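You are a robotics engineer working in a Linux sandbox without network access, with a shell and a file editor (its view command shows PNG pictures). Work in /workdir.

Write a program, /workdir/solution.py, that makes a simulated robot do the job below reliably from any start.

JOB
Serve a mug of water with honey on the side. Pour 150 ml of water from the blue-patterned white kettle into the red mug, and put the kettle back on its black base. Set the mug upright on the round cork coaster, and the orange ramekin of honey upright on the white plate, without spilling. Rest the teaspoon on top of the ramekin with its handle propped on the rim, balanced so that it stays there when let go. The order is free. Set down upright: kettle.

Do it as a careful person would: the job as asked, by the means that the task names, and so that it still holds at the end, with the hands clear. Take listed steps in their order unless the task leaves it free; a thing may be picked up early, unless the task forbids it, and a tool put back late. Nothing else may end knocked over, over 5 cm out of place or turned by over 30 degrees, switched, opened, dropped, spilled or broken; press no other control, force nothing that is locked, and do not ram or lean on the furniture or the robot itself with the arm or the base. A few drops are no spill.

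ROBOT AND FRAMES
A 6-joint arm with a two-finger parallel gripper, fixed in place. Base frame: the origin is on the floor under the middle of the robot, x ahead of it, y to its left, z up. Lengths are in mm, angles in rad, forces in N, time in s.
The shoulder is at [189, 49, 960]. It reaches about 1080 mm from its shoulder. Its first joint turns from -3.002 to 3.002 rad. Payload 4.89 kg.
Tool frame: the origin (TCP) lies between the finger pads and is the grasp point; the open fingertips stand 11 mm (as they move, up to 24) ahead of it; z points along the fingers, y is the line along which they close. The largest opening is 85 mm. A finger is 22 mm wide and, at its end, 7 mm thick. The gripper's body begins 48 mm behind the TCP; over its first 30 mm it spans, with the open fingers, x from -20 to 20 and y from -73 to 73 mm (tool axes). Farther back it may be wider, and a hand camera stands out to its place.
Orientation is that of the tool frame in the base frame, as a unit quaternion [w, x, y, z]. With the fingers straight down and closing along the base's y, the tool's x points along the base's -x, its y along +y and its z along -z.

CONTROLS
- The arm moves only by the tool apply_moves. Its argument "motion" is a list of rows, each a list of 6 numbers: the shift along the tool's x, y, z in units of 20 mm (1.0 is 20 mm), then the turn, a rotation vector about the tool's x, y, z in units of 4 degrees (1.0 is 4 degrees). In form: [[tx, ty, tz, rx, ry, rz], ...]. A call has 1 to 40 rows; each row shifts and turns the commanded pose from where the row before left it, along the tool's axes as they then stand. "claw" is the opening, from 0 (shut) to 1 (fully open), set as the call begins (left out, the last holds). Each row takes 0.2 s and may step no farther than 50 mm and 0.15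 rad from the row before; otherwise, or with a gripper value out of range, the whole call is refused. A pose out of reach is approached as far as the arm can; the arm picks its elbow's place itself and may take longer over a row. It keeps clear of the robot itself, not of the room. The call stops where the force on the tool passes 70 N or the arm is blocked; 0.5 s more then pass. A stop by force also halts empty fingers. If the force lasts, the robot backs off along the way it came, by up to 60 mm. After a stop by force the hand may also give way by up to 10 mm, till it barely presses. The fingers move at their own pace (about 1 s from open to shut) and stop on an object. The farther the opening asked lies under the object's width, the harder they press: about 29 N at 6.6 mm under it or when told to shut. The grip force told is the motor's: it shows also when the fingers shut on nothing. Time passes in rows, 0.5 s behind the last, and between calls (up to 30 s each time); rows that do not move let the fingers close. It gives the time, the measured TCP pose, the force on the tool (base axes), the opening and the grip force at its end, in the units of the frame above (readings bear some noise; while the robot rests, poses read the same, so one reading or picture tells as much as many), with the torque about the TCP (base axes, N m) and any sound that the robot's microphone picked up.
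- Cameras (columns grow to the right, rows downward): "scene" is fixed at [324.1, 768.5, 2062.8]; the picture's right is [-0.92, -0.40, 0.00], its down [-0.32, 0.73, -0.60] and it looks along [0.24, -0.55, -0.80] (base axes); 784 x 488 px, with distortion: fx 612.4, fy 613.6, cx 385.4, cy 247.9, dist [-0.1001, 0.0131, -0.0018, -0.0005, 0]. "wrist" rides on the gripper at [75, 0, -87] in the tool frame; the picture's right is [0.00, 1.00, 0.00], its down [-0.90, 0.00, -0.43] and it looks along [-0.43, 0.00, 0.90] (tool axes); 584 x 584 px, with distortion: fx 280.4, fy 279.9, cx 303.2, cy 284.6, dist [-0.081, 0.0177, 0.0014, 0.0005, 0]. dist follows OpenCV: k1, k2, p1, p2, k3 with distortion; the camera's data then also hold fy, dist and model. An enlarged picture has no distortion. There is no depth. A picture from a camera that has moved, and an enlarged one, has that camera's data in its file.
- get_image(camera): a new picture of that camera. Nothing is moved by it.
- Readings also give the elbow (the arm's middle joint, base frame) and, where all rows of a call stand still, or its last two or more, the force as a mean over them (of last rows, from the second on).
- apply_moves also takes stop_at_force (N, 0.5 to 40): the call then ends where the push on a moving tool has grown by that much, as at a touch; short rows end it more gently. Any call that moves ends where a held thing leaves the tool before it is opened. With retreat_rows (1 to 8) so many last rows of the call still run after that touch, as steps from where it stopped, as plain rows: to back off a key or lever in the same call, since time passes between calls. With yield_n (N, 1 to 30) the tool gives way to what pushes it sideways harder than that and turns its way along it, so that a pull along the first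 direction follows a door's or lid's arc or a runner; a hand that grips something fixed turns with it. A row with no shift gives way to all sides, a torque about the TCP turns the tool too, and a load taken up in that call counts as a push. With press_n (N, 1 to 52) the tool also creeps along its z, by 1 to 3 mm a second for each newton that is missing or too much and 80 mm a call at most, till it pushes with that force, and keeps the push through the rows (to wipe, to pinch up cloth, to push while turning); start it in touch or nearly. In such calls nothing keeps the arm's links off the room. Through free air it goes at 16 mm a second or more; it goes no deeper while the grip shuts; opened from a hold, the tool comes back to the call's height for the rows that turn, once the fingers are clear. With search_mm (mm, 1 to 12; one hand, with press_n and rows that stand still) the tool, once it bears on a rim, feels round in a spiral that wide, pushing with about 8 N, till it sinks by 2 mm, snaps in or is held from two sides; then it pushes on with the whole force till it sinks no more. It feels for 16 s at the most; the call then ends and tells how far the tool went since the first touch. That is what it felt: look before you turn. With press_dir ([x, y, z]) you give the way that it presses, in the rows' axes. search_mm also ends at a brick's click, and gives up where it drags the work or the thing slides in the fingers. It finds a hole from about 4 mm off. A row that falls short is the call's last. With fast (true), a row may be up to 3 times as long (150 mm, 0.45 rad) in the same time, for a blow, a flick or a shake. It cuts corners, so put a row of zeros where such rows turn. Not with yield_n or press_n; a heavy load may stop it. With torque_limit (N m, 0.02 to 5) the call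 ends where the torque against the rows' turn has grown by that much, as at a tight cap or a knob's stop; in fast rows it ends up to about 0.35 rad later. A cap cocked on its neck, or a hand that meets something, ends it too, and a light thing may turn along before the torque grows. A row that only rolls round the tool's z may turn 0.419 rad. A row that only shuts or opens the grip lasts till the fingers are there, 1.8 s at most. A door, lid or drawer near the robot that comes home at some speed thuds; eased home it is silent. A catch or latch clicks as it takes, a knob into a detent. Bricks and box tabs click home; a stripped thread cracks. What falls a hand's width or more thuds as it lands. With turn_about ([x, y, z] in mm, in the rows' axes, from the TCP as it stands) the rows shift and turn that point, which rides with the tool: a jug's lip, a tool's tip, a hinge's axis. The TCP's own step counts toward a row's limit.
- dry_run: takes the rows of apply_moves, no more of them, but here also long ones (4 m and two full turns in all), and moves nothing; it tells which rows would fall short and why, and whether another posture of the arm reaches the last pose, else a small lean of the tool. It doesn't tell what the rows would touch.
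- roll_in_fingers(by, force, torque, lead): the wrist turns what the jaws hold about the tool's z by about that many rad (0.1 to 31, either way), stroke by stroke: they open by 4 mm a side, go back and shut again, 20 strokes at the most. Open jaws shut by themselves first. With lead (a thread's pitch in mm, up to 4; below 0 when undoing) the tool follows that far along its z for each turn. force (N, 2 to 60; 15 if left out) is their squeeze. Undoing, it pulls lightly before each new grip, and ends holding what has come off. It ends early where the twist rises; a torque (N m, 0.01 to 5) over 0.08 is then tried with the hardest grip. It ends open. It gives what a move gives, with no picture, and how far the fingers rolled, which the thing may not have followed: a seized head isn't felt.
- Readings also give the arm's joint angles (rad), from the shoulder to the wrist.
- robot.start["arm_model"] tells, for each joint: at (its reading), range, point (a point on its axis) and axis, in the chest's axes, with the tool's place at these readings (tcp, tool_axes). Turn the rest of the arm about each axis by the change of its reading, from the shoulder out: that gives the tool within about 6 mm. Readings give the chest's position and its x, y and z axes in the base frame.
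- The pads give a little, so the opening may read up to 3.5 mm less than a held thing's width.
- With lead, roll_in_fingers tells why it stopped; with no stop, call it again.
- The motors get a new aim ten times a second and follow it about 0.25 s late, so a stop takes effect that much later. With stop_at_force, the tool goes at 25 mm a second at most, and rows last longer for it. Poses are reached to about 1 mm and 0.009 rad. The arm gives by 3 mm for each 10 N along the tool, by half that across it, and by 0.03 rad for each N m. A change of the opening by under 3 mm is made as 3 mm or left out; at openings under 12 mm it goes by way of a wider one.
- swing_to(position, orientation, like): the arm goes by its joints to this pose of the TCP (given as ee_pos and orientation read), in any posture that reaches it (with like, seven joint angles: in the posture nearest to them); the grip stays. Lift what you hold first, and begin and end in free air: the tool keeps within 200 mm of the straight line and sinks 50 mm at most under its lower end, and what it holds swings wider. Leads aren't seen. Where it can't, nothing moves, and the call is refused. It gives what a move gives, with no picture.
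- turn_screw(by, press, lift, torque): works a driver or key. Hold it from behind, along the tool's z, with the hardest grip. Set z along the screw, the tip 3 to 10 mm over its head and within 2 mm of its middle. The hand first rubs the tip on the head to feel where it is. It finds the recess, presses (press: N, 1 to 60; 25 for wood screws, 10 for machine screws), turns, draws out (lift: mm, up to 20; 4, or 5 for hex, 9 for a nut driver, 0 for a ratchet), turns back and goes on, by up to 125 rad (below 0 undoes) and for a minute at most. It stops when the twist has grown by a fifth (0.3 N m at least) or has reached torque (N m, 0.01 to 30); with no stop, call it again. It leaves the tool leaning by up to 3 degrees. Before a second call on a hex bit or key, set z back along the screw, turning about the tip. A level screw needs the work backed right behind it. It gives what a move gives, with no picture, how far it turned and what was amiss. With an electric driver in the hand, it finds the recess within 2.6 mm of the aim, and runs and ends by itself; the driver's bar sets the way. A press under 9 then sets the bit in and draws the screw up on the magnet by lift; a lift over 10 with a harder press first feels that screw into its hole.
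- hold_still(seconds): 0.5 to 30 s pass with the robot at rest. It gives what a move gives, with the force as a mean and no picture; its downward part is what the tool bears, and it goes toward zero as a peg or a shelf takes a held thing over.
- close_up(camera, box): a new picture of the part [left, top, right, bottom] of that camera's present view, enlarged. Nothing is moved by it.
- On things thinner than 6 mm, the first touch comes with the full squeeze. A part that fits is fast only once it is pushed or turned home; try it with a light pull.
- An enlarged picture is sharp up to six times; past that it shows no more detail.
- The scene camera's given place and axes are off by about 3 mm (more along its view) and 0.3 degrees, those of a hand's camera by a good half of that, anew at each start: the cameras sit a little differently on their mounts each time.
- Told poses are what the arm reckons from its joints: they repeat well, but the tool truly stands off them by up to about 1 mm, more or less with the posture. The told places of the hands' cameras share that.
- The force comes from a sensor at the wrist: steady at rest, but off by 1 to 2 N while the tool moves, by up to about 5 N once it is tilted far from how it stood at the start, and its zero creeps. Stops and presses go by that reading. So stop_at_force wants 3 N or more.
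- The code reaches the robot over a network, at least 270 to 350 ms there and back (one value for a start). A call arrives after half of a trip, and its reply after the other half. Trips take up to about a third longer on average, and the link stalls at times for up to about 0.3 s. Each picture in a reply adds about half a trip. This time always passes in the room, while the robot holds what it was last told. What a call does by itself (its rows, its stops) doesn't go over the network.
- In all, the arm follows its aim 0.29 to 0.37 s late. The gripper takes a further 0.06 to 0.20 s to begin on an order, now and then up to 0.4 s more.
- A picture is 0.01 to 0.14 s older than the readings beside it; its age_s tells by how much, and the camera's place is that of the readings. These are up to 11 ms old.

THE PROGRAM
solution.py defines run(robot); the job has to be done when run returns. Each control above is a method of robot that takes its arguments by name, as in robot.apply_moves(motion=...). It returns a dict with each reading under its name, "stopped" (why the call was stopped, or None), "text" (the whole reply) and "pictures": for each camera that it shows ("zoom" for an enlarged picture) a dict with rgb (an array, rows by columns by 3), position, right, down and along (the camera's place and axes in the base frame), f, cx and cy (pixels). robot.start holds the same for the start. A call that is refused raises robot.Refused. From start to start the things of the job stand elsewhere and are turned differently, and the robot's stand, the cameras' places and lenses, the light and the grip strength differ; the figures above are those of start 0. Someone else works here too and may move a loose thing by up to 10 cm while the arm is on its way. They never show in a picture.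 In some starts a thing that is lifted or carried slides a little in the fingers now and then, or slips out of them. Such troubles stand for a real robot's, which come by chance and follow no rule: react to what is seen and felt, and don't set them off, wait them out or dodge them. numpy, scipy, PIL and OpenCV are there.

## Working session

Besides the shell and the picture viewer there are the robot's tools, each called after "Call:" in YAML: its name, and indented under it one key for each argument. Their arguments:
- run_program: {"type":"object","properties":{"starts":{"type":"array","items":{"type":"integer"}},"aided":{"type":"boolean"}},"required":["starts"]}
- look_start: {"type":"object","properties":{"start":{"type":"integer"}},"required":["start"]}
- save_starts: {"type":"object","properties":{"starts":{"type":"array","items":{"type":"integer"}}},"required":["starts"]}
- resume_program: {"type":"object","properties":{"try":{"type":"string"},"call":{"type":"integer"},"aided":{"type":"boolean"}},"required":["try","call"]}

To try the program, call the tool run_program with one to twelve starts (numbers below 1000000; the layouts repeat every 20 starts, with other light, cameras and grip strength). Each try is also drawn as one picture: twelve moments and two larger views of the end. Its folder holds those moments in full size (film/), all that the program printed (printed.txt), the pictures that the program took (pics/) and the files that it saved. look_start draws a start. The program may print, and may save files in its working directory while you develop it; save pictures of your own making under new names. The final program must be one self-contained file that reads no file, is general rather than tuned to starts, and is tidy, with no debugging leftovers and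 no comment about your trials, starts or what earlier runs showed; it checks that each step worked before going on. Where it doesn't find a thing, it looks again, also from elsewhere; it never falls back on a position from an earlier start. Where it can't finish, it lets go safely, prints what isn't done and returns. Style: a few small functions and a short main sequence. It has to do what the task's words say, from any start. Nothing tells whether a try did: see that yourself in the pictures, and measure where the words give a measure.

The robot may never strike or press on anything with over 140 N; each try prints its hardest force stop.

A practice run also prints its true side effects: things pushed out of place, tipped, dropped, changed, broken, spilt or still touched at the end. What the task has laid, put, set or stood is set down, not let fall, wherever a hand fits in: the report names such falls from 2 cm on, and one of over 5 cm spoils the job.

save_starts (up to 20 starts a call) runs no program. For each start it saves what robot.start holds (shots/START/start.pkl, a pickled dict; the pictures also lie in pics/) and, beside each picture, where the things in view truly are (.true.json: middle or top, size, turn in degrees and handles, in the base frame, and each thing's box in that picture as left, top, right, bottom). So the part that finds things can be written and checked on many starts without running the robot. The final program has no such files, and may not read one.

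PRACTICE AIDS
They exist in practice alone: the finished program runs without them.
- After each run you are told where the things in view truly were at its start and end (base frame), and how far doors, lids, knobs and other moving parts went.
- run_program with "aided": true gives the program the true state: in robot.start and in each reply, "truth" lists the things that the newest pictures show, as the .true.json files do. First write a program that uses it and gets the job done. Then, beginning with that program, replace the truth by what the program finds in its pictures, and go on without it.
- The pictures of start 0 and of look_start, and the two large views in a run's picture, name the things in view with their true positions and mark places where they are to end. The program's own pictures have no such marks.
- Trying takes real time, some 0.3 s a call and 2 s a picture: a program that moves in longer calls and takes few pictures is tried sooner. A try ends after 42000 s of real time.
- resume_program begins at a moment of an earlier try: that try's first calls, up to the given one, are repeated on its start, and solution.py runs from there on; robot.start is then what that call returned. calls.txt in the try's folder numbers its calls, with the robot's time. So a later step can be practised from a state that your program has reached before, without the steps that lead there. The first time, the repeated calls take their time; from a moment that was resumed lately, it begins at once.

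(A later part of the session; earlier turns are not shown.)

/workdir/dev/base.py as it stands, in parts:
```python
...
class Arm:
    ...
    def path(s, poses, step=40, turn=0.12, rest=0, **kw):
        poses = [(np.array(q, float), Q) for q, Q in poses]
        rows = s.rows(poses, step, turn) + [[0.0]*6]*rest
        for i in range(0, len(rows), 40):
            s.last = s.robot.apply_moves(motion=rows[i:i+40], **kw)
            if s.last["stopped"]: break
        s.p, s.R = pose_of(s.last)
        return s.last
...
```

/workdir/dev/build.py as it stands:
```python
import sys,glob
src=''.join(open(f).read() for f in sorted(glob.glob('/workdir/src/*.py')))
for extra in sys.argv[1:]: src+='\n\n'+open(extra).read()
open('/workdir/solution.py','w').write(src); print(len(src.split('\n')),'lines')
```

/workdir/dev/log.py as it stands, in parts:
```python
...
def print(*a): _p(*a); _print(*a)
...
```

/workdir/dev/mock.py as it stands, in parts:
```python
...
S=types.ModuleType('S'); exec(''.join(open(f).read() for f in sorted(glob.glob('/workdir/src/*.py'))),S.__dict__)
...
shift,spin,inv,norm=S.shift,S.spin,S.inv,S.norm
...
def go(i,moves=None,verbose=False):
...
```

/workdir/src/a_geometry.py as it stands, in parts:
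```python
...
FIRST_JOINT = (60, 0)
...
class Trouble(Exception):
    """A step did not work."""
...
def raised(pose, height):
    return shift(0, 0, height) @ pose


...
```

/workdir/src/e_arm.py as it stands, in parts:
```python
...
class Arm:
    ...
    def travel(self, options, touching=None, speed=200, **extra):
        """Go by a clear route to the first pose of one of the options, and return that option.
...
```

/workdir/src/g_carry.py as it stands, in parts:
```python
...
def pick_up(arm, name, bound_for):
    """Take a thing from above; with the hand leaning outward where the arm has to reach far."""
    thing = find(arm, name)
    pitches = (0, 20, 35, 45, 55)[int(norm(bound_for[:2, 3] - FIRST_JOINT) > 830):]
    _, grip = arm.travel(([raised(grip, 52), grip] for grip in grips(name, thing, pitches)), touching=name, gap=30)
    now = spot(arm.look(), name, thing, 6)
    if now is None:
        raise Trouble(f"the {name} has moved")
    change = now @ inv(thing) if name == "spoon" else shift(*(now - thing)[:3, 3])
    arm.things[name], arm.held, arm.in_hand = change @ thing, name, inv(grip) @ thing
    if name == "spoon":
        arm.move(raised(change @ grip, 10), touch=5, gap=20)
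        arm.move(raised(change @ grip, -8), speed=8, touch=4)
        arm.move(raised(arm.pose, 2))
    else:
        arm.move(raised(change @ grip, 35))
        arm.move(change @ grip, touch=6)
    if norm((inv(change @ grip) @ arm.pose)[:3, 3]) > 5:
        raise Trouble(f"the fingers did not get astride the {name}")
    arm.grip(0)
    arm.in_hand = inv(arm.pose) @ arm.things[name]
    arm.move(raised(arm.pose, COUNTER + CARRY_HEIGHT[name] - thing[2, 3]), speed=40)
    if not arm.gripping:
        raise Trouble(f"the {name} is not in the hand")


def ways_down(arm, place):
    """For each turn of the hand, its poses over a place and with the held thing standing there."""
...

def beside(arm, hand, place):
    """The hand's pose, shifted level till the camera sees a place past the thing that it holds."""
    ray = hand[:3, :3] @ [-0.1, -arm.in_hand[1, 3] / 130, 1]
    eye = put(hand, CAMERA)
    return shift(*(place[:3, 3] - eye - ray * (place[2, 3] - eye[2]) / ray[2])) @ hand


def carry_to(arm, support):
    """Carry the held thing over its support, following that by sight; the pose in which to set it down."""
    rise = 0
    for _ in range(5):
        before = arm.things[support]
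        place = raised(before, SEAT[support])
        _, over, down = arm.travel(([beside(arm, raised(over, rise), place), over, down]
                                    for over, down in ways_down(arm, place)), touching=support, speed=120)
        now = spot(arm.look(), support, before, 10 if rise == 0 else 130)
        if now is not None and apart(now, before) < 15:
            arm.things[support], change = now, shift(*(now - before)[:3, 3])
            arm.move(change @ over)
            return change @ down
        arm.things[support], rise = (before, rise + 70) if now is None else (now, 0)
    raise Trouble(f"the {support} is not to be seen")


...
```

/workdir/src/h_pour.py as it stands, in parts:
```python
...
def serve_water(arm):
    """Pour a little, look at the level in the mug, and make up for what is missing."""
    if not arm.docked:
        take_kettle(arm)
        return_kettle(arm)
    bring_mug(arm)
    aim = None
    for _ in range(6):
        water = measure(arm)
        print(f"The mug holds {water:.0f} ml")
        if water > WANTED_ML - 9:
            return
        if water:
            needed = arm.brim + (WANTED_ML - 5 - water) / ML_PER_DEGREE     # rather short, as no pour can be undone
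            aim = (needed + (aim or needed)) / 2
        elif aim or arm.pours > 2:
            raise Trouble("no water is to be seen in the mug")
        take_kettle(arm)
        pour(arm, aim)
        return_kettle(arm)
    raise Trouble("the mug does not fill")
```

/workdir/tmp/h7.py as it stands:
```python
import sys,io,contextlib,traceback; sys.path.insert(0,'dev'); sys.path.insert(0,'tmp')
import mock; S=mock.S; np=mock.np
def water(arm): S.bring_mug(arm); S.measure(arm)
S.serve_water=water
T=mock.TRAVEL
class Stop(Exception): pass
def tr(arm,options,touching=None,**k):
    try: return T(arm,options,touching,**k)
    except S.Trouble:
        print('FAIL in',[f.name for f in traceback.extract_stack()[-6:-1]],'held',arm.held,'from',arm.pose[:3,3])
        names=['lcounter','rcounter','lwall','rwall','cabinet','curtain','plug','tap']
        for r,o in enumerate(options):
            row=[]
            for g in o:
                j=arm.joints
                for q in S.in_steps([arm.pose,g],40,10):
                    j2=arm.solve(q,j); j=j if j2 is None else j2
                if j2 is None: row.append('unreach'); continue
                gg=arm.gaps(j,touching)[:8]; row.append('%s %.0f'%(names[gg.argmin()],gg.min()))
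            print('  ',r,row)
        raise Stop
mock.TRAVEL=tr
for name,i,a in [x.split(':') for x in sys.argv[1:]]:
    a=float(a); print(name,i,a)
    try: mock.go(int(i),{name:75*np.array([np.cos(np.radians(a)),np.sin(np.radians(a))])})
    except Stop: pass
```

```bash
cd /workdir; pkill -f tmp/h6.py; python3 - <<'EOF'
def sub(f,a,b):
    s=open(f).read(); assert s.count(a)==1,(f,a,s.count(a)); open(f,'w').write(s.replace(a,b))
G='src/g_carry.py'
sub(G,'''def beside(arm, hand, place):
    """The hand's pose, shifted level till the camera sees a place past the thing that it holds."""''','''def beside(arm, hand, place, part):
    """The hand's pose, shifted level by part of the way after which the camera sees a place past the held thing."""''')
sub(G,'''    return shift(*(place[:3, 3] - eye - ray * (place[2, 3] - eye[2]) / ray[2])) @ hand''','''    return shift(*part * (place[:3, 3] - eye - ray * (place[2, 3] - eye[2]) / ray[2])) @ hand''')
sub(G,'''        _, over, down = arm.travel(([beside(arm, raised(over, rise), place), over, down]
                                    for over, down in ways_down(arm, place)), touching=support, speed=120)''','''        options = ([beside(arm, raised(over, rise), place, part), over, down]
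                   for part, (over, down) in product((1, 0.5, 0), ways_down(arm, place)))
        _, over, down = arm.travel(options, touching=support, speed=120)''')
EOF
python3 tmp/h7.py plate:2:274 plate:2:334 plate:10:290 plate:13:281 plate:15:315 plate:8:316 plate:14:298 plate:16:272 plate:16:332 | grep -v holds | cut -c1-250; grep -h "== carry_to" -A3 runs/023_*/log.txt | grep spot | awk '{print $4,$7}' | sort | awk '{a[$1]=a[$1]" "$2} END{for(k in a) print k,a[k]}'
```

```text
plate 2 274.0
FAIL in ['attempt', 'works', 'serve', 'carry_to', 'travel'] held spoon from [ 694.  -198.2 1006. ]
   0 ['curtain -46', 'curtain -26', 'curtain -26']
   1 ['curtain -41', 'curtain -15', 'curtain -15']
   2 ['curtain -46', 'curtain -22', 'curtain -22']
   3 ['curtain -16', 'curtain -3', 'curtain 4']
   4 ['curtain -33', 'curtain -7', 'curtain -7']
   5 ['curtain -0', 'curtain -3', 'curtain 7']
   6 ['curtain -8', 'curtain -3', 'curtain 5']
   7 ['curtain -28', 'curtain -26', 'curtain -26']
   8 ['curtain -28', 'curtain -15', 'curtain -15']
   9 ['curtain -28', 'curtain -22', 'curtain -22']
   10 ['curtain -7', 'curtain -3', 'curtain 4']
   11 ['curtain -25', 'curtain -7', 'curtain -7']
   12 ['curtain -2', 'curtain -3', 'curtain 7']
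   13 ['curtain -6', 'curtain -3', 'curtain 5']
   14 ['curtain -26', 'curtain -26', 'curtain -26']
   15 ['curtain -15', 'curtain -15', 'curtain -15']
   16 ['curtain -22', 'curtain -22', 'curtain -22']
   17 ['curtain -3', 'curtain -3', 'curtain 4']
   18 ['curtain -7', 'curtain -7', 'curtain -7']
   19 ['curtain -3', 'curtain -3', 'curtain 7']
   20 ['curtain -3', 'curtain -3', 'curtain 5']
plate 2 334.0
FAIL in ['attempt', 'works', 'serve', 'carry_to', 'travel'] held spoon from [ 694.  -198.2 1006. ]
   0 ['unreach', 'curtain -28', 'curtain -28']
   1 ['unreach', 'curtain -26', 'curtain -26']
   2 ['unreach', 'curtain -28', 'curtain -28']
   3 ['curtain -25', 'curtain -9', 'curtain -9']
   4 ['curtain -46', 'curtain -24', 'curtain -25']
   5 ['curtain -5', 'curtain -7', 'curtain -7']
   6 ['curtain -28', 'curtain -9', 'curtain -9']
   7 ['curtain -40', 'curtain -28', 'curtain -28']
   8 ['curtain -32', 'curtain -26', 'curtain -26']
   9 ['curtain -40', 'curtain -28', 'curtain -28']
   10 ['curtain -17', 'curtain -9', 'curtain -9']
   11 ['curtain -31', 'curtain -24', 'curtain -25']
   12 ['curtain -7', 'curtain -7', 'curtain -7']
   13 ['curtain -19', 'curtain -9', 'curtain -9']
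   14 ['curtain -28', 'curtain -28', 'curtain -28']
   15 ['curtain -26', 'curtain -26', 'curtain -26']
   16 ['curtain -28', 'curtain -28', 'curtain -28']
   17 ['curtain -9', 'curtain -9', 'curtain -9']
   18 ['curtain -24', 'curtain -24', 'curtain -25']
   19 ['curtain -7', 'curtain -7', 'curtain -7']
   20 ['curtain -9', 'curtain -9', 'curtain -9']
plate 10 290.0
Done
10 (0.77, 'move') time 138 calls 60 pics 25 ml 0 plan 6s carry_to:spoon[r15,1,12 8 curtain] look_at:ramekin[r12,1,0 8 curtain]
plate 13 281.0
Done
13 (0.3, 'move') time 137 calls 58 pics 23 ml 0 plan 5s carry_to:spoon[r18,1,12 9 curtain] look_at:ramekin[r12,1,0 9 curtain]
plate 15 315.0
Done
15 (0.36, 'move') time 140 calls 59 pics 24 ml 0 plan 7s 
plate 8 316.0
FAIL in ['attempt', 'works', 'serve', 'carry_to', 'travel'] held spoon from [ 490.8 -214.5 1006. ]
   0 ['curtain -46', 'curtain -28', 'curtain -28']
   1 ['curtain -46', 'curtain -20', 'curtain -20']
   2 ['curtain -46', 'curtain -28', 'curtain -28']
   3 ['curtain -21', 'curtain -6', 'curtain -1']
   4 ['curtain -38', 'curtain -13', 'curtain -13']
   5 ['curtain -4', 'curtain -6', 'curtain 1']
   6 ['curtain -14', 'curtain -6', 'curtain -1']
   7 ['curtain -33', 'curtain -28', 'curtain -28']
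   8 ['curtain -28', 'curtain -20', 'curtain -20']
   9 ['curtain -31', 'curtain -28', 'curtain -28']
   10 ['curtain -11', 'curtain -6', 'curtain -1']
   11 ['curtain -28', 'curtain -13', 'curtain -13']
   12 ['curtain -5', 'curtain -6', 'curtain 1']
   13 ['curtain -8', 'curtain -6', 'curtain -1']
   14 ['curtain -28', 'curtain -28', 'curtain -28']
   15 ['curtain -20', 'curtain -20', 'curtain -20']
   16 ['curtain -28', 'curtain -28', 'curtain -28']
   17 ['curtain -6', 'curtain -6', 'curtain -1']
   18 ['curtain -13', 'curtain -13', 'curtain -13']
   19 ['curtain -6', 'curtain -6', 'curtain 1']
   20 ['curtain -6', 'curtain -6', 'curtain -1']
plate 14 298.0
FAIL in ['attempt', 'works', 'serve', 'carry_to', 'travel'] held spoon from [ 601.6  -63.4 1006. ]
   0 ['unreach', 'curtain -23', 'curtain -23']
   1 ['curtain -36', 'curtain -10', 'curtain -10']
   2 ['curtain -46', 'curtain -23', 'curtain -23']
   3 ['curtain -8', 'curtain -3', 'curtain 6']
   4 ['curtain -36', 'curtain -10', 'curtain -10']
   5 ['curtain 6', 'curtain -2', 'curtain 8']
   6 ['curtain -14', 'curtain -2', 'curtain 6']
   7 ['curtain -28', 'curtain -23', 'curtain -23']
   8 ['curtain -28', 'curtain -10', 'curtain -10']
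   9 ['curtain -28', 'curtain -23', 'curtain -23']
   10 ['curtain -6', 'curtain -3', 'curtain 6']
   11 ['curtain -28', 'curtain -10', 'curtain -10']
   12 ['curtain 2', 'curtain -2', 'curtain 8']
   13 ['curtain -7', 'curtain -2', 'curtain 6']
   14 ['curtain -23', 'curtain -23', 'curtain -23']
   15 ['curtain -10', 'curtain -10', 'curtain -10']
   16 ['curtain -23', 'curtain -23', 'curtain -23']
   17 ['curtain -3', 'curtain -3', 'curtain 6']
   18 ['curtain -10', 'curtain -10', 'curtain -10']
   19 ['curtain -2', 'curtain -2', 'curtain 8']
   20 ['curtain -2', 'curtain -2', 'curtain 6']
plate 16 272.0
Done
16 (0.54, 'move') time 136 calls 59 pics 24 ml 0 plan 6s 
plate 16 332.0
Done
16 (0.54, 'move') time 133 calls 58 pics 23 ml 0 plan 7s 
coaster  0.58 0.58 0.74 0.92 0.97 0.98 0.99 1.00 1.00 1.00 1.00 1.00
plate  0.41 0.43 0.43 0.46 0.53 0.59 0.62 0.63 0.65 0.66 0.67 0.68
ramekin  0.85 0.87 0.87 0.88 0.88 0.88 0.88 0.97 0.98 0.98 0.98
```

```bash
cd /workdir; python3 - <<'EOF'
def sub(f,a,b):
    s=open(f).read(); assert s.count(a)==1,(f,a,s.count(a)); open(f,'w').write(s.replace(a,b))
G='src/g_carry.py'
sub(G,'''    """Take a thing from above; with the hand leaning outward where the arm has to reach far."""''','''    """Take a thing from above; with the hand leaning where it is to go far out, or under the curtains."""''')
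sub(G,'''    pitches = (0, 20, 35, 45, 55)[int(norm(bound_for[:2, 3] - FIRST_JOINT) > 830):]
''','''    leaning = norm(bound_for[:2, 3] - FIRST_JOINT) > 830 or (inv(arm.room) @ bound_for)[1, 3] < -50
    pitches = (0, 20, 35, 45, 55)[int(leaning):]
''')
EOF
export OMP_NUM_THREADS=1; (python3 tmp/h6.py 0 plate spoon ramekin coaster mug > tmp/h6_0.txt 2>&1 &); (python3 tmp/h6.py 1 plate spoon ramekin coaster mug > tmp/h6_1.txt 2>&1 &) ; sleep 570; cat tmp/h6_?.txt | cut -d' ' -f1,2 | sort | uniq -c; grep -h BAD tmp/h6_?.txt | cut -c1-200
```

```text
     16 ok coaster
    116 ok plate
     85 ok ramekin
    107 ok spoon
```

```bash
cd /workdir; pgrep -af h6.py; cat tmp/h6_?.txt | cut -d' ' -f1,2 | sort | uniq -c; grep -h BAD tmp/h6_?.txt | cut -c1-200; grep -n "leaning" src/g_carry.py; grep -n "ValueError" src/z_main.py
```

```text
     99 ok coaster
    110 ok mug
    116 ok plate
     98 ok ramekin
    107 ok spoon
28:    """Take a thing from above; with the hand leaning where it is to go far out, or under the curtains."""
30:    leaning = norm(bound_for[:2, 3] - FIRST_JOINT) > 830 or (inv(arm.room) @ bound_for)[1, 3] < -50
31:    pitches = (0, 20, 35, 45, 55)[int(leaning):]
26:    except (Trouble, ValueError, arm.robot.Refused) as trouble:
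```

```bash
cd /workdir; cat > tmp/h8.py <<'EOF'
import sys; sys.argv.append('slip'); sys.path.insert(0,'dev')
import mock; S=mock.S
T=S.track; P=S.pour
for i in (0,10,14):
  for skip,n in ((0,1),(3,4),(4,4),(5,5),(7,4)):
    st={'skip':None,'n':n}
    def track(arm):
        if st['skip'] is not None:
            if st['skip']>0: st['skip']-=1
            elif st['n']>0: st['n']-=1; raise S.Trouble('blind')
        return T(arm)
    def pour(arm,aim):
        P(arm,aim)
        if st['skip'] is None: st['skip']=skip
    S.track=track; S.pour=pour
    print('--',i,skip,n); mock.go(i)
EOF
python3 tmp/h8.py 2>&1 | uniq -c | cut -c1-110 | tr '\n' '|' | sed 's/ *1 -- /\n/g; s/  */ /g; s/The mug holds//g' | cut -c1-420; python3 dev/build.py dev/log.py; awk 'length>120' src/*.py
```

```text
0 0 1| 1  0 ml| 1 Trouble: blind| 1  45 ml| 1  139 ml| 1  141 ml| 1 Done| 1 0 (0.44, 'move') time 548 calls 211 pics 118 ml 141 plan 3s carry_kettle:kettle[r2,1,0 ] carry_kettle:|
0 3 4| 1  0 ml| 4 Trouble: blind| 1 Trouble: there is no clear way| 1  45 ml| 1  139 ml| 1  141 ml| 1 Done| 1 0 (0.44, 'move') time 612 calls 233 pics 121 ml 141 plan 3s carry_kettle:kettle[r2,1,0 ] carry_kettle:|
0 4 4| 1  0 ml| 4 Trouble: blind| 1 Trouble: there is no clear way| 1  45 ml| 1  139 ml| 1  141 ml| 1 Done| 1 0 (0.44, 'move') time 625 calls 235 pics 123 ml 141 plan 4s carry_kettle:kettle[r2,1,0 ] carry_kettle:|
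0 5 5| 1  0 ml| 4 Trouble: blind| 1 Trouble: there is no clear way| 1 Trouble: blind| 1  45 ml| 1  139 ml| 1  141 ml| 1 Done| 1 0 (0.44, 'move') time 623 calls 235 pics 122 ml 141 plan 4s carry_kettle:kettle[r2,1,0 ] carry_kettle:|
0 7 4| 1  0 ml| 4 Trouble: blind| 1 Trouble: there is no clear way| 1  45 ml| 1  139 ml| 1  141 ml| 1 Done| 1 0 (0.44, 'move') time 632 calls 238 pics 126 ml 141 plan 4s carry_kettle:kettle[r2,1,0 ] carry_kettle:|
10 0 1| 1  0 ml| 1 Trouble: blind| 1  85 ml| 2  141 ml| 1 Done| 1 10 (0.33, 'take_kettle') time 543 calls 206 pics 117 ml 141 plan 8s take_kettle:None[r1,1,0 ] carry_ke|
10 3 4| 1  0 ml| 4 Trouble: blind| 1 Trouble: there is no clear way| 1  85 ml| 2  141 ml| 1 Done| 1 10 (0.33, 'take_kettle') time 606 calls 228 pics 120 ml 141 plan 8s take_kettle:None[r1,1,0 ] carry_ke|
10 4 4| 1  0 ml| 4 Trouble: blind| 1 Trouble: there is no clear way| 1  85 ml| 2  141 ml| 1 Done| 1 10 (0.33, 'take_kettle') time 621 calls 230 pics 122 ml 141 plan 7s take_kettle:None[r1,1,0 ] carry_ke|
10 5 5| 1  0 ml| 4 Trouble: blind| 1 Trouble: there is no clear way| 1 Trouble: blind| 1  85 ml| 2  141 ml| 1 Done| 1 10 (0.33, 'take_kettle') time 618 calls 230 pics 121 ml 141 plan 7s take_kettle:None[r1,1,0 ] carry_ke|
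10 7 4| 1  0 ml| 4 Trouble: blind| 1 Trouble: there is no clear way| 1  85 ml| 2  141 ml| 1 Done| 1 10 (0.33, 'take_kettle') time 625 calls 233 pics 125 ml 141 plan 7s take_kettle:None[r1,1,0 ] carry_ke|
14 0 1| 1  0 ml| 1 Trouble: blind| 1  72 ml| 1  141 ml| 1 Done| 1 14 (0.34, 'take_kettle') time 411 calls 161 pics 87 ml 141 plan 9s take_kettle:None[r6,1,0 ] carry_ket|
14 3 4| 1  0 ml| 4 Trouble: blind| 1 Trouble: there is no clear way| 1  72 ml| 1  141 ml| 1 Done| 1 14 (0.32, 'take_kettle') time 472 calls 183 pics 90 ml 141 plan 10s take_kettle:None[r6,1,0 ] carry_ke|
14 4 4| 1  0 ml| 4 Trouble: blind| 1 Trouble: there is no clear way| 1  72 ml| 1  141 ml| 1 Done| 1 14 (0.32, 'take_kettle') time 485 calls 185 pics 92 ml 141 plan 10s take_kettle:None[r6,1,0 ] carry_ke|
14 5 5| 1  0 ml| 4 Trouble: blind| 1 Trouble: there is no clear way| 1 Trouble: blind| 1  72 ml| 1  141 ml| 1 Done| 1 14 (0.32, 'take_kettle') time 483 calls 185 pics 91 ml 141 plan 10s take_kettle:None[r6,1,0 ] carry_ke|
14 7 4| 1  0 ml| 4 Trouble: blind| 1 Trouble: there is no clear way| 1  72 ml| 1  141 ml| 1 Done| 1 14 (0.32, 'take_kettle') time 491 calls 188 pics 95 ml 141 plan 10s take_kettle:None[r6,1,0 ] carry_ke|
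1162 lines
```

Call:
run_program:
  starts: [1023,1024,1025,1027,1032,1034,1036,1038,1030,1021,1033,1037]

```text
start 1023: the program ran to its end; ended at 536 s after 263 calls; force stops 0; side effects: none; picture: runs/025_start1023/film.png
truly, at the start (base frame, mm): ceramic kettle middle [1028.0, 31.0, 1020.0], turned -143.0 degrees; mug middle [748.0, 219.0, 962.0], turned 59.0 degrees; cork coaster middle [501.0, 190.0, 918.0], turned -30.0 degrees; ramekin middle [822.0, -69.0, 936.0], turned -131.0 degrees; side plate middle [609.0, -276.0, 927.0], turned 149.0 degrees; teaspoon middle [467.0, -14.0, 919.0], turned -81.0 degrees
truly, at the end (base frame, mm): ceramic kettle middle [1030.0, 31.0, 1020.0], turned -143.0 degrees; mug middle [507.0, 206.0, 968.0], turned 68.0 degrees; cork coaster middle [501.0, 190.0, 918.0], turned -30.0 degrees; ramekin middle [609.0, -273.0, 941.0], turned 175.0 degrees; side plate middle [609.0, -276.0, 927.0], turned 149.0 degrees; teaspoon middle [599.0, -267.0, 965.0], turned -116.0 degrees; cake fork middle [431.0, 248.0, 919.0], turned -45.0 degrees
truly, parts that move: kettle lid turns from 0 (shut) to 82 (open) degrees: -0 at the start, -0 to -0 on the way, -0 at the end; sink light switch turns from 0 (shut) to 40 (open) degrees: 40 at the start, 40 to 40 on the way, 40 at the end; kettle switch turns from 0 (shut) to 14 (open) degrees: -0 at the start, -0 to -0 on the way, -0 at the end
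The mug holds 0 ml
The mug holds 86 ml
The mug holds 149 ml
Done

start 1024: the program ran to its end; ended at 549 s after 256 calls; force stops 0; side effects: none; picture: runs/025_start1024/film.png
truly, at the start (base frame, mm): ceramic kettle middle [1099.0, -40.0, 1020.0], turned -143.0 degrees; mug middle [754.0, 113.0, 962.0], turned 64.0 degrees; cork coaster middle [579.0, 148.0, 918.0], turned -46.0 degrees; ramekin middle [800.0, -96.0, 936.0], turned 78.0 degrees; side plate middle [757.0, -323.0, 927.0], turned -17.0 degrees; teaspoon middle [503.0, -149.0, 919.0], turned -150.0 degrees; faucet spout middle [428.0, -722.0, 1248.0], turned to 0.0 degrees (shut -35.0, open 70.0)
truly, at the end (base frame, mm): ceramic kettle middle [1099.0, -40.0, 1020.0], turned -126.0 degrees; mug middle [584.0, 162.0, 968.0], turned 72.0 degrees; cork coaster middle [579.0, 148.0, 918.0], turned -46.0 degrees; ramekin middle [758.0, -321.0, 941.0], turned 60.0 degrees; side plate middle [757.0, -323.0, 927.0], turned -17.0 degrees; teaspoon middle [745.0, -315.0, 965.0], turned -115.0 degrees; cake fork middle [502.0, 177.0, 919.0], turned -45.0 degrees
truly, parts that move: faucet spout turns from -35 (shut) to 70 (open) degrees: 0 at the start, 0 to 0 on the way, 0 at the end; kettle lid turns from 0 (shut) to 82 (open) degrees: -0 at the start, -0 to -0 on the way, -0 at the end; sink light switch turns from 0 (shut) to 40 (open) degrees: 40 at the start, 40 to 40 on the way, 40 at the end; kettle switch turns from 0 (shut) to 14 (open) degrees: -0 at the start, -0 to -0 on the way, 0 at the end
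The mug holds 0 ml
The mug holds 16 ml
The mug holds 143 ml
Done

start 1025: the program ran to its end; ended at 690 s after 324 calls; force stops 0; side effects: none; picture: runs/025_start1025/film.png
truly, at the start (base frame, mm): ceramic kettle middle [1099.0, -39.0, 1020.0], turned -143.0 degrees; mug middle [780.0, 183.0, 962.0], turned 54.0 degrees; cork coaster middle [602.0, 26.0, 918.0], turned -145.0 degrees; ramekin middle [783.0, -131.0, 936.0], turned -86.0 degrees; side plate middle [659.0, -335.0, 927.0], turned 56.0 degrees; teaspoon middle [571.0, -143.0, 919.0], turned 60.0 degrees; faucet spout middle [428.0, -722.0, 1248.0], turned to 0.0 degrees (shut -35.0, open 70.0)
truly, at the end (base frame, mm): ceramic kettle middle [1101.0, -42.0, 1020.0], turned -138.0 degrees; mug middle [615.0, 36.0, 968.0], turned 41.0 degrees; cork coaster middle [602.0, 26.0, 918.0], turned -145.0 degrees; ramekin middle [661.0, -333.0, 941.0], turned -104.0 degrees; side plate middle [659.0, -335.0, 927.0], turned 56.0 degrees; teaspoon middle [670.0, -327.0, 965.0], turned 121.0 degrees; cake fork middle [502.0, 177.0, 919.0], turned -45.0 degrees
truly, parts that move: faucet spout turns from -35 (shut) to 70 (open) degrees: 0 at the start, 0 to 0 on the way, 0 at the end; kettle lid turns from 0 (shut) to 82 (open) degrees: -0 at the start, -0 to -0 on the way, -0 at the end; sink light switch turns from 0 (shut) to 40 (open) degrees: 40 at the start, 40 to 40 on the way, 40 at the end; kettle switch turns from 0 (shut) to 14 (open) degrees: -0 at the start, -0 to -0 on the way, -0 at the end
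The mug holds 0 ml
The mug holds 0 ml
The mug holds 80 ml
The mug holds 146 ml
Done

start 1027: the program ran to its end; ended at 534 s after 252 calls; force stops 0; side effects: none; picture: runs/025_start1027/film.png
truly, at the start (base frame, mm): ceramic kettle middle [1099.0, -39.0, 1020.0], turned -143.0 degrees; mug middle [854.0, 228.0, 962.0], turned 104.0 degrees; cork coaster middle [673.0, 6.0, 918.0], turned -171.0 degrees; ramekin middle [547.0, -1.0, 936.0], turned 128.0 degrees; side plate middle [667.0, -334.0, 927.0], turned 52.0 degrees; teaspoon middle [449.0, -214.0, 919.0], turned 22.0 degrees
truly, at the end (base frame, mm): ceramic kettle middle [1099.0, -39.0, 1020.0], turned -139.0 degrees; mug middle [674.0, 22.0, 968.0], turned 91.0 degrees; cork coaster middle [673.0, 6.0, 918.0], turned -171.0 degrees; ramekin middle [667.0, -336.0, 941.0], turned 100.0 degrees; side plate middle [667.0, -334.0, 927.0], turned 52.0 degrees; teaspoon middle [666.0, -348.0, 965.0], turned 1.0 degrees; cake fork middle [502.0, 177.0, 919.0], turned -45.0 degrees
truly, parts that move: kettle lid turns from 0 (shut) to 82 (open) degrees: -0 at the start, -0 to -0 on the way, -0 at the end; sink light switch turns from 0 (shut) to 40 (open) degrees: 40 at the start, 40 to 40 on the way, 40 at the end; kettle switch turns from 0 (shut) to 14 (open) degrees: -0 at the start, -0 to -0 on the way, -0 at the end
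The mug holds 0 ml
The mug holds 91 ml
The mug holds 159 ml
Done

start 1032: the program ran to its end; ended at 694 s after 318 calls; force stops 0; side effects: none; picture: runs/025_start1032/film.png
truly, at the start (base frame, mm): ceramic kettle middle [1099.0, -39.0, 1020.0], turned -143.0 degrees; mug middle [953.0, 268.0, 962.0], turned -76.0 degrees; cork coaster middle [557.0, 62.0, 918.0], turned -111.0 degrees; ramekin middle [819.0, -62.0, 936.0], turned -12.0 degrees; side plate middle [705.0, -398.0, 927.0], turned -90.0 degrees; teaspoon middle [479.0, -201.0, 919.0], turned 162.0 degrees; cake fork middle [502.0, 177.0, 919.0], turned -45.0 degrees
truly, at the end (base frame, mm): ceramic kettle middle [1104.0, -41.0, 1020.0], turned -131.0 degrees; mug middle [558.0, 46.0, 967.0], turned -91.0 degrees; cork coaster middle [557.0, 62.0, 918.0], turned -111.0 degrees; ramekin middle [702.0, -400.0, 941.0], turned -40.0 degrees; side plate middle [705.0, -398.0, 927.0], turned -90.0 degrees; teaspoon middle [692.0, -405.0, 965.0], turned -62.0 degrees; cake fork middle [502.0, 177.0, 919.0], turned -45.0 degrees
truly, parts that move: kettle lid turns from 0 (shut) to 82 (open) degrees: -0 at the start, -0 to -0 on the way, -0 at the end; sink light switch turns from 0 (shut) to 40 (open) degrees: 40 at the start, 40 to 40 on the way, 40 at the end; faucet spout turns from -35 (shut) to 70 (open) degrees: 0 at the start, 0 to 0 on the way, 0 at the end
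The mug holds 0 ml
The mug holds 58 ml
The mug holds 134 ml
The mug holds 143 ml
Done

start 1034: the program ran to its end; ended at 566 s after 257 calls; force stops 0; side effects: none; picture: runs/025_start1034/film.png
truly, at the start (base frame, mm): ceramic kettle middle [1099.0, 31.0, 1020.0], turned -143.0 degrees; mug middle [944.0, 334.0, 962.0], turned -175.0 degrees; cork coaster middle [689.0, 130.0, 918.0], turned -160.0 degrees; ramekin middle [835.0, 73.0, 936.0], turned 6.0 degrees; side plate middle [728.0, -334.0, 927.0], turned -122.0 degrees; teaspoon middle [586.0, -67.0, 919.0], turned -77.0 degrees
truly, at the end (base frame, mm): ceramic kettle middle [1103.0, 31.0, 1020.0], turned -131.0 degrees; mug middle [671.0, 130.0, 968.0], turned 175.0 degrees; cork coaster middle [689.0, 130.0, 918.0], turned -160.0 degrees; ramekin middle [728.0, -336.0, 941.0], turned 3.0 degrees; side plate middle [728.0, -334.0, 927.0], turned -122.0 degrees; teaspoon middle [719.0, -342.0, 965.0], turned -56.0 degrees; cake fork middle [502.0, 248.0, 919.0], turned -45.0 degrees
truly, parts that move: kettle lid turns from 0 (shut) to 82 (open) degrees: -0 at the start, -0 to -0 on the way, -0 at the end; faucet spout turns from -35 (shut) to 70 (open) degrees: 0 at the start, 0 to 0 on the way, 0 at the end; sink light switch turns from 0 (shut) to 40 (open) degrees: 40 at the start, 40 to 40 on the way, 40 at the end; kettle switch turns from 0 (shut) to 14 (open) degrees: -0 at the start, -0 to -0 on the way, -0 at the end
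The mug holds 0 ml
The mug holds 57 ml
The mug holds 145 ml
Done

start 1036: the program ran to its end; ended at 549 s after 258 calls; force stops 0; side effects: none; picture: runs/025_start1036/film.png
truly, at the start (base frame, mm): ceramic kettle middle [1099.0, -39.0, 1020.0], turned -143.0 degrees; mug middle [867.0, 172.0, 962.0], turned 90.0 degrees; cork coaster middle [675.0, 197.0, 918.0], turned -39.0 degrees; ramekin middle [739.0, 81.0, 936.0], turned -18.0 degrees; side plate middle [776.0, -363.0, 927.0], turned -39.0 degrees; teaspoon middle [570.0, -202.0, 919.0], turned 60.0 degrees; faucet spout middle [428.0, -722.0, 1248.0], turned to 0.0 degrees (shut -35.0, open 70.0)
truly, at the end (base frame, mm): ceramic kettle middle [1103.0, -41.0, 1020.0], turned -134.0 degrees; mug middle [673.0, 214.0, 968.0], turned 102.0 degrees; cork coaster middle [675.0, 197.0, 918.0], turned -39.0 degrees; ramekin middle [777.0, -367.0, 941.0], turned -22.0 degrees; side plate middle [776.0, -363.0, 927.0], turned -39.0 degrees; teaspoon middle [788.0, -363.0, 965.0], turned 123.0 degrees; cake fork middle [502.0, 177.0, 919.0], turned -45.0 degrees
truly, parts that move: faucet spout turns from -35 (shut) to 70 (open) degrees: 0 at the start, 0 to 0 on the way, 0 at the end; kettle lid turns from 0 (shut) to 82 (open) degrees: -0 at the start, -0 to -0 on the way, -0 at the end; sink light switch turns from 0 (shut) to 40 (open) degrees: 40 at the start, 40 to 40 on the way, 40 at the end
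The mug holds 0 ml
The mug holds 75 ml
The mug holds 152 ml
Done

start 1038: the program ran to its end; ended at 542 s after 244 calls; force stops 0; side effects: none; picture: runs/025_start1038/film.png
truly, at the start (base frame, mm): ceramic kettle middle [1064.0, -75.0, 1020.0], turned -143.0 degrees; mug middle [887.0, 260.0, 962.0], turned 176.0 degrees; cork coaster middle [528.0, 52.0, 918.0], turned -56.0 degrees; ramekin middle [613.0, -249.0, 936.0], turned -147.0 degrees; side plate middle [738.0, -346.0, 927.0], turned -37.0 degrees; teaspoon middle [473.0, -339.0, 919.0], turned 68.0 degrees
truly, at the end (base frame, mm): ceramic kettle middle [1063.0, -75.0, 1020.0], turned -143.0 degrees; mug middle [510.0, 53.0, 967.0], turned 166.0 degrees; cork coaster middle [528.0, 52.0, 918.0], turned -57.0 degrees; ramekin middle [738.0, -348.0, 941.0], turned -144.0 degrees; side plate middle [738.0, -346.0, 927.0], turned -37.0 degrees; teaspoon middle [748.0, -344.0, 965.0], turned 123.0 degrees; cake fork middle [467.0, 142.0, 919.0], turned -45.0 degrees
truly, parts that move: kettle lid turns from 0 (shut) to 82 (open) degrees: -0 at the start, -0 to -0 on the way, -0 at the end; sink light switch turns from 0 (shut) to 40 (open) degrees: 40 at the start, 40 to 40 on the way, 40 at the end; kettle switch turns from 0 (shut) to 14 (open) degrees: -0 at the start, -0 to -0 on the way, 0 at the end; faucet spout turns from -35 (shut) to 70 (open) degrees: 0 at the start, 0 to 0 on the way, 0 at the end
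The mug holds 0 ml
The mug holds 59 ml
The mug holds 154 ml
Done

start 1030: the program ran to its end; ended at 869 s after 376 calls; force stops 0; side effects: none; picture: runs/025_start1030/film.png
truly, at the start (base frame, mm): ceramic kettle middle [1064.0, 67.0, 1020.0], turned -143.0 degrees; mug middle [775.0, 251.0, 962.0], turned 156.0 degrees; cork coaster middle [590.0, 216.0, 918.0], turned 43.0 degrees; ramekin middle [492.0, -58.0, 936.0], turned 92.0 degrees; side plate middle [692.0, -290.0, 927.0], turned 83.0 degrees; teaspoon middle [734.0, -106.0, 919.0], turned 33.0 degrees; cake fork middle [467.0, 283.0, 919.0], turned -45.0 degrees
truly, at the end (base frame, mm): ceramic kettle middle [1055.0, 60.0, 1021.0], turned -148.0 degrees; mug middle [575.0, 222.0, 968.0], turned 161.0 degrees; cork coaster middle [590.0, 217.0, 918.0], turned 43.0 degrees; ramekin middle [693.0, -294.0, 941.0], turned 107.0 degrees; side plate middle [692.0, -290.0, 927.0], turned 83.0 degrees; teaspoon middle [702.0, -288.0, 965.0], turned 125.0 degrees; cake fork middle [467.0, 283.0, 919.0], turned -45.0 degrees
truly, parts that move: kettle lid turns from 0 (shut) to 82 (open) degrees: -0 at the start, -0 to -0 on the way, -0 at the end; faucet spout turns from -35 (shut) to 70 (open) degrees: 0 at the start, 0 to 0 on the way, 0 at the end; sink light switch turns from 0 (shut) to 40 (open) degrees: 40 at the start, 40 to 40 on the way, 40 at the end; kettle switch turns from 0 (shut) to 14 (open) degrees: -0 at the start, -0 to -0 on the way, -0 at the end
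The mug holds 0 ml
Trouble: the kettle does not stand on its base
The mug holds 52 ml
Trouble: the kettle does not stand on its base
Trouble: the kettle does not stand on its base
Trouble: the kettle does not stand on its base
Not done: water in the mug, kettle on its base

start 1021: the program ran to its end; ended at 528 s after 258 calls; force stops 0; side effects: none; picture: runs/025_start1021/film.png
truly, at the start (base frame, mm): ceramic kettle middle [1064.0, -75.0, 1020.0], turned -143.0 degrees; mug middle [684.0, 39.0, 962.0], turned -11.0 degrees; cork coaster middle [504.0, 11.0, 918.0], turned -83.0 degrees; ramekin middle [608.0, -105.0, 936.0], turned 168.0 degrees; side plate middle [751.0, -360.0, 927.0], turned -81.0 degrees; teaspoon middle [578.0, -237.0, 919.0], turned 23.0 degrees; cake fork middle [467.0, 142.0, 919.0], turned -45.0 degrees
truly, at the end (base frame, mm): ceramic kettle middle [1063.0, -74.0, 1020.0], turned -142.0 degrees; mug middle [521.0, 6.0, 968.0], turned -24.0 degrees; cork coaster middle [504.0, 11.0, 918.0], turned -83.0 degrees; ramekin middle [755.0, -357.0, 941.0], turned 123.0 degrees; side plate middle [751.0, -360.0, 927.0], turned -81.0 degrees; teaspoon middle [757.0, -369.0, 965.0], turned 3.0 degrees; cake fork middle [467.0, 142.0, 919.0], turned -45.0 degrees
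truly, parts that move: kettle lid turns from 0 (shut) to 82 (open) degrees: -0 at the start, -0 to -0 on the way, -0 at the end; sink light switch turns from 0 (shut) to 40 (open) degrees: 40 at the start, 40 to 40 on the way, 40 at the end
The mug holds 0 ml
The mug holds 74 ml
The mug holds 149 ml
Done

start 1033: the program ran to its end; ended at 509 s after 242 calls; force stops 0; side effects: none; picture: runs/025_start1033/film.png
truly, at the start (base frame, mm): ceramic kettle middle [1028.0, -39.0, 1020.0], turned -143.0 degrees; mug middle [742.0, 124.0, 962.0], turned -152.0 degrees; cork coaster middle [595.0, 16.0, 918.0], turned 21.0 degrees; ramekin middle [754.0, -93.0, 936.0], turned -75.0 degrees; side plate middle [721.0, -339.0, 927.0], turned 141.0 degrees; teaspoon middle [441.0, -223.0, 919.0], turned 0.0 degrees; cake fork middle [431.0, 177.0, 919.0], turned -45.0 degrees
truly, at the end (base frame, mm): ceramic kettle middle [1029.0, -40.0, 1020.0], turned -144.0 degrees; mug middle [575.0, 16.0, 967.0], turned -162.0 degrees; cork coaster middle [595.0, 16.0, 918.0], turned 21.0 degrees; ramekin middle [721.0, -335.0, 941.0], turned -98.0 degrees; side plate middle [721.0, -339.0, 927.0], turned 141.0 degrees; teaspoon middle [731.0, -338.0, 965.0], turned 63.0 degrees; cake fork middle [431.0, 177.0, 919.0], turned -45.0 degrees
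truly, parts that move: kettle lid turns from 0 (shut) to 82 (open) degrees: -0 at the start, -0 to -0 on the way, -0 at the end; sink light switch turns from 0 (shut) to 40 (open) degrees: 40 at the start, 40 to 40 on the way, 40 at the end; kettle switch turns from 0 (shut) to 14 (open) degrees: -0 at the start, -0 to -0 on the way, -0 at the end; pan drawer slides from 0 (shut) to 450 (open) mm: 0 at the start, 0 to 0 on the way, 0 at the end
The mug holds 0 ml
The mug holds 57 ml
The mug holds 148 ml
Done

start 1037: the program ran to its end; ended at 739 s after 342 calls; force stops 0; side effects: none; picture: runs/025_start1037/film.png
truly, at the start (base frame, mm): ceramic kettle middle [1028.0, -39.0, 1020.0], turned -143.0 degrees; mug middle [817.0, 196.0, 962.0], turned -55.0 degrees; cork coaster middle [537.0, 82.0, 918.0], turned -112.0 degrees; ramekin middle [704.0, 1.0, 936.0], turned 25.0 degrees; side plate middle [709.0, -305.0, 927.0], turned 67.0 degrees; teaspoon middle [539.0, -122.0, 919.0], turned 23.0 degrees; cake fork middle [431.0, 177.0, 919.0], turned -45.0 degrees
truly, at the end (base frame, mm): ceramic kettle middle [1030.0, -40.0, 1020.0], turned -144.0 degrees; mug middle [549.0, 68.0, 967.0], turned -60.0 degrees; cork coaster middle [537.0, 82.0, 918.0], turned -112.0 degrees; ramekin middle [706.0, -308.0, 941.0], turned -1.0 degrees; side plate middle [709.0, -305.0, 927.0], turned 67.0 degrees; teaspoon middle [707.0, -319.0, 965.0], turned 5.0 degrees; cake fork middle [431.0, 177.0, 919.0], turned -45.0 degrees
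truly, parts that move: kettle lid turns from 0 (shut) to 82 (open) degrees: -0 at the start, -0 to -0 on the way, -0 at the end; kettle switch turns from 0 (shut) to 14 (open) degrees: -0 at the start, -0 to -0 on the way, -0 at the end; sink light switch turns from 0 (shut) to 40 (open) degrees: 40 at the start, 40 to 40 on the way, 40 at the end
The mug holds 0 ml
The mug holds 84 ml
The mug holds 130 ml
The mug holds 150 ml
Done
```

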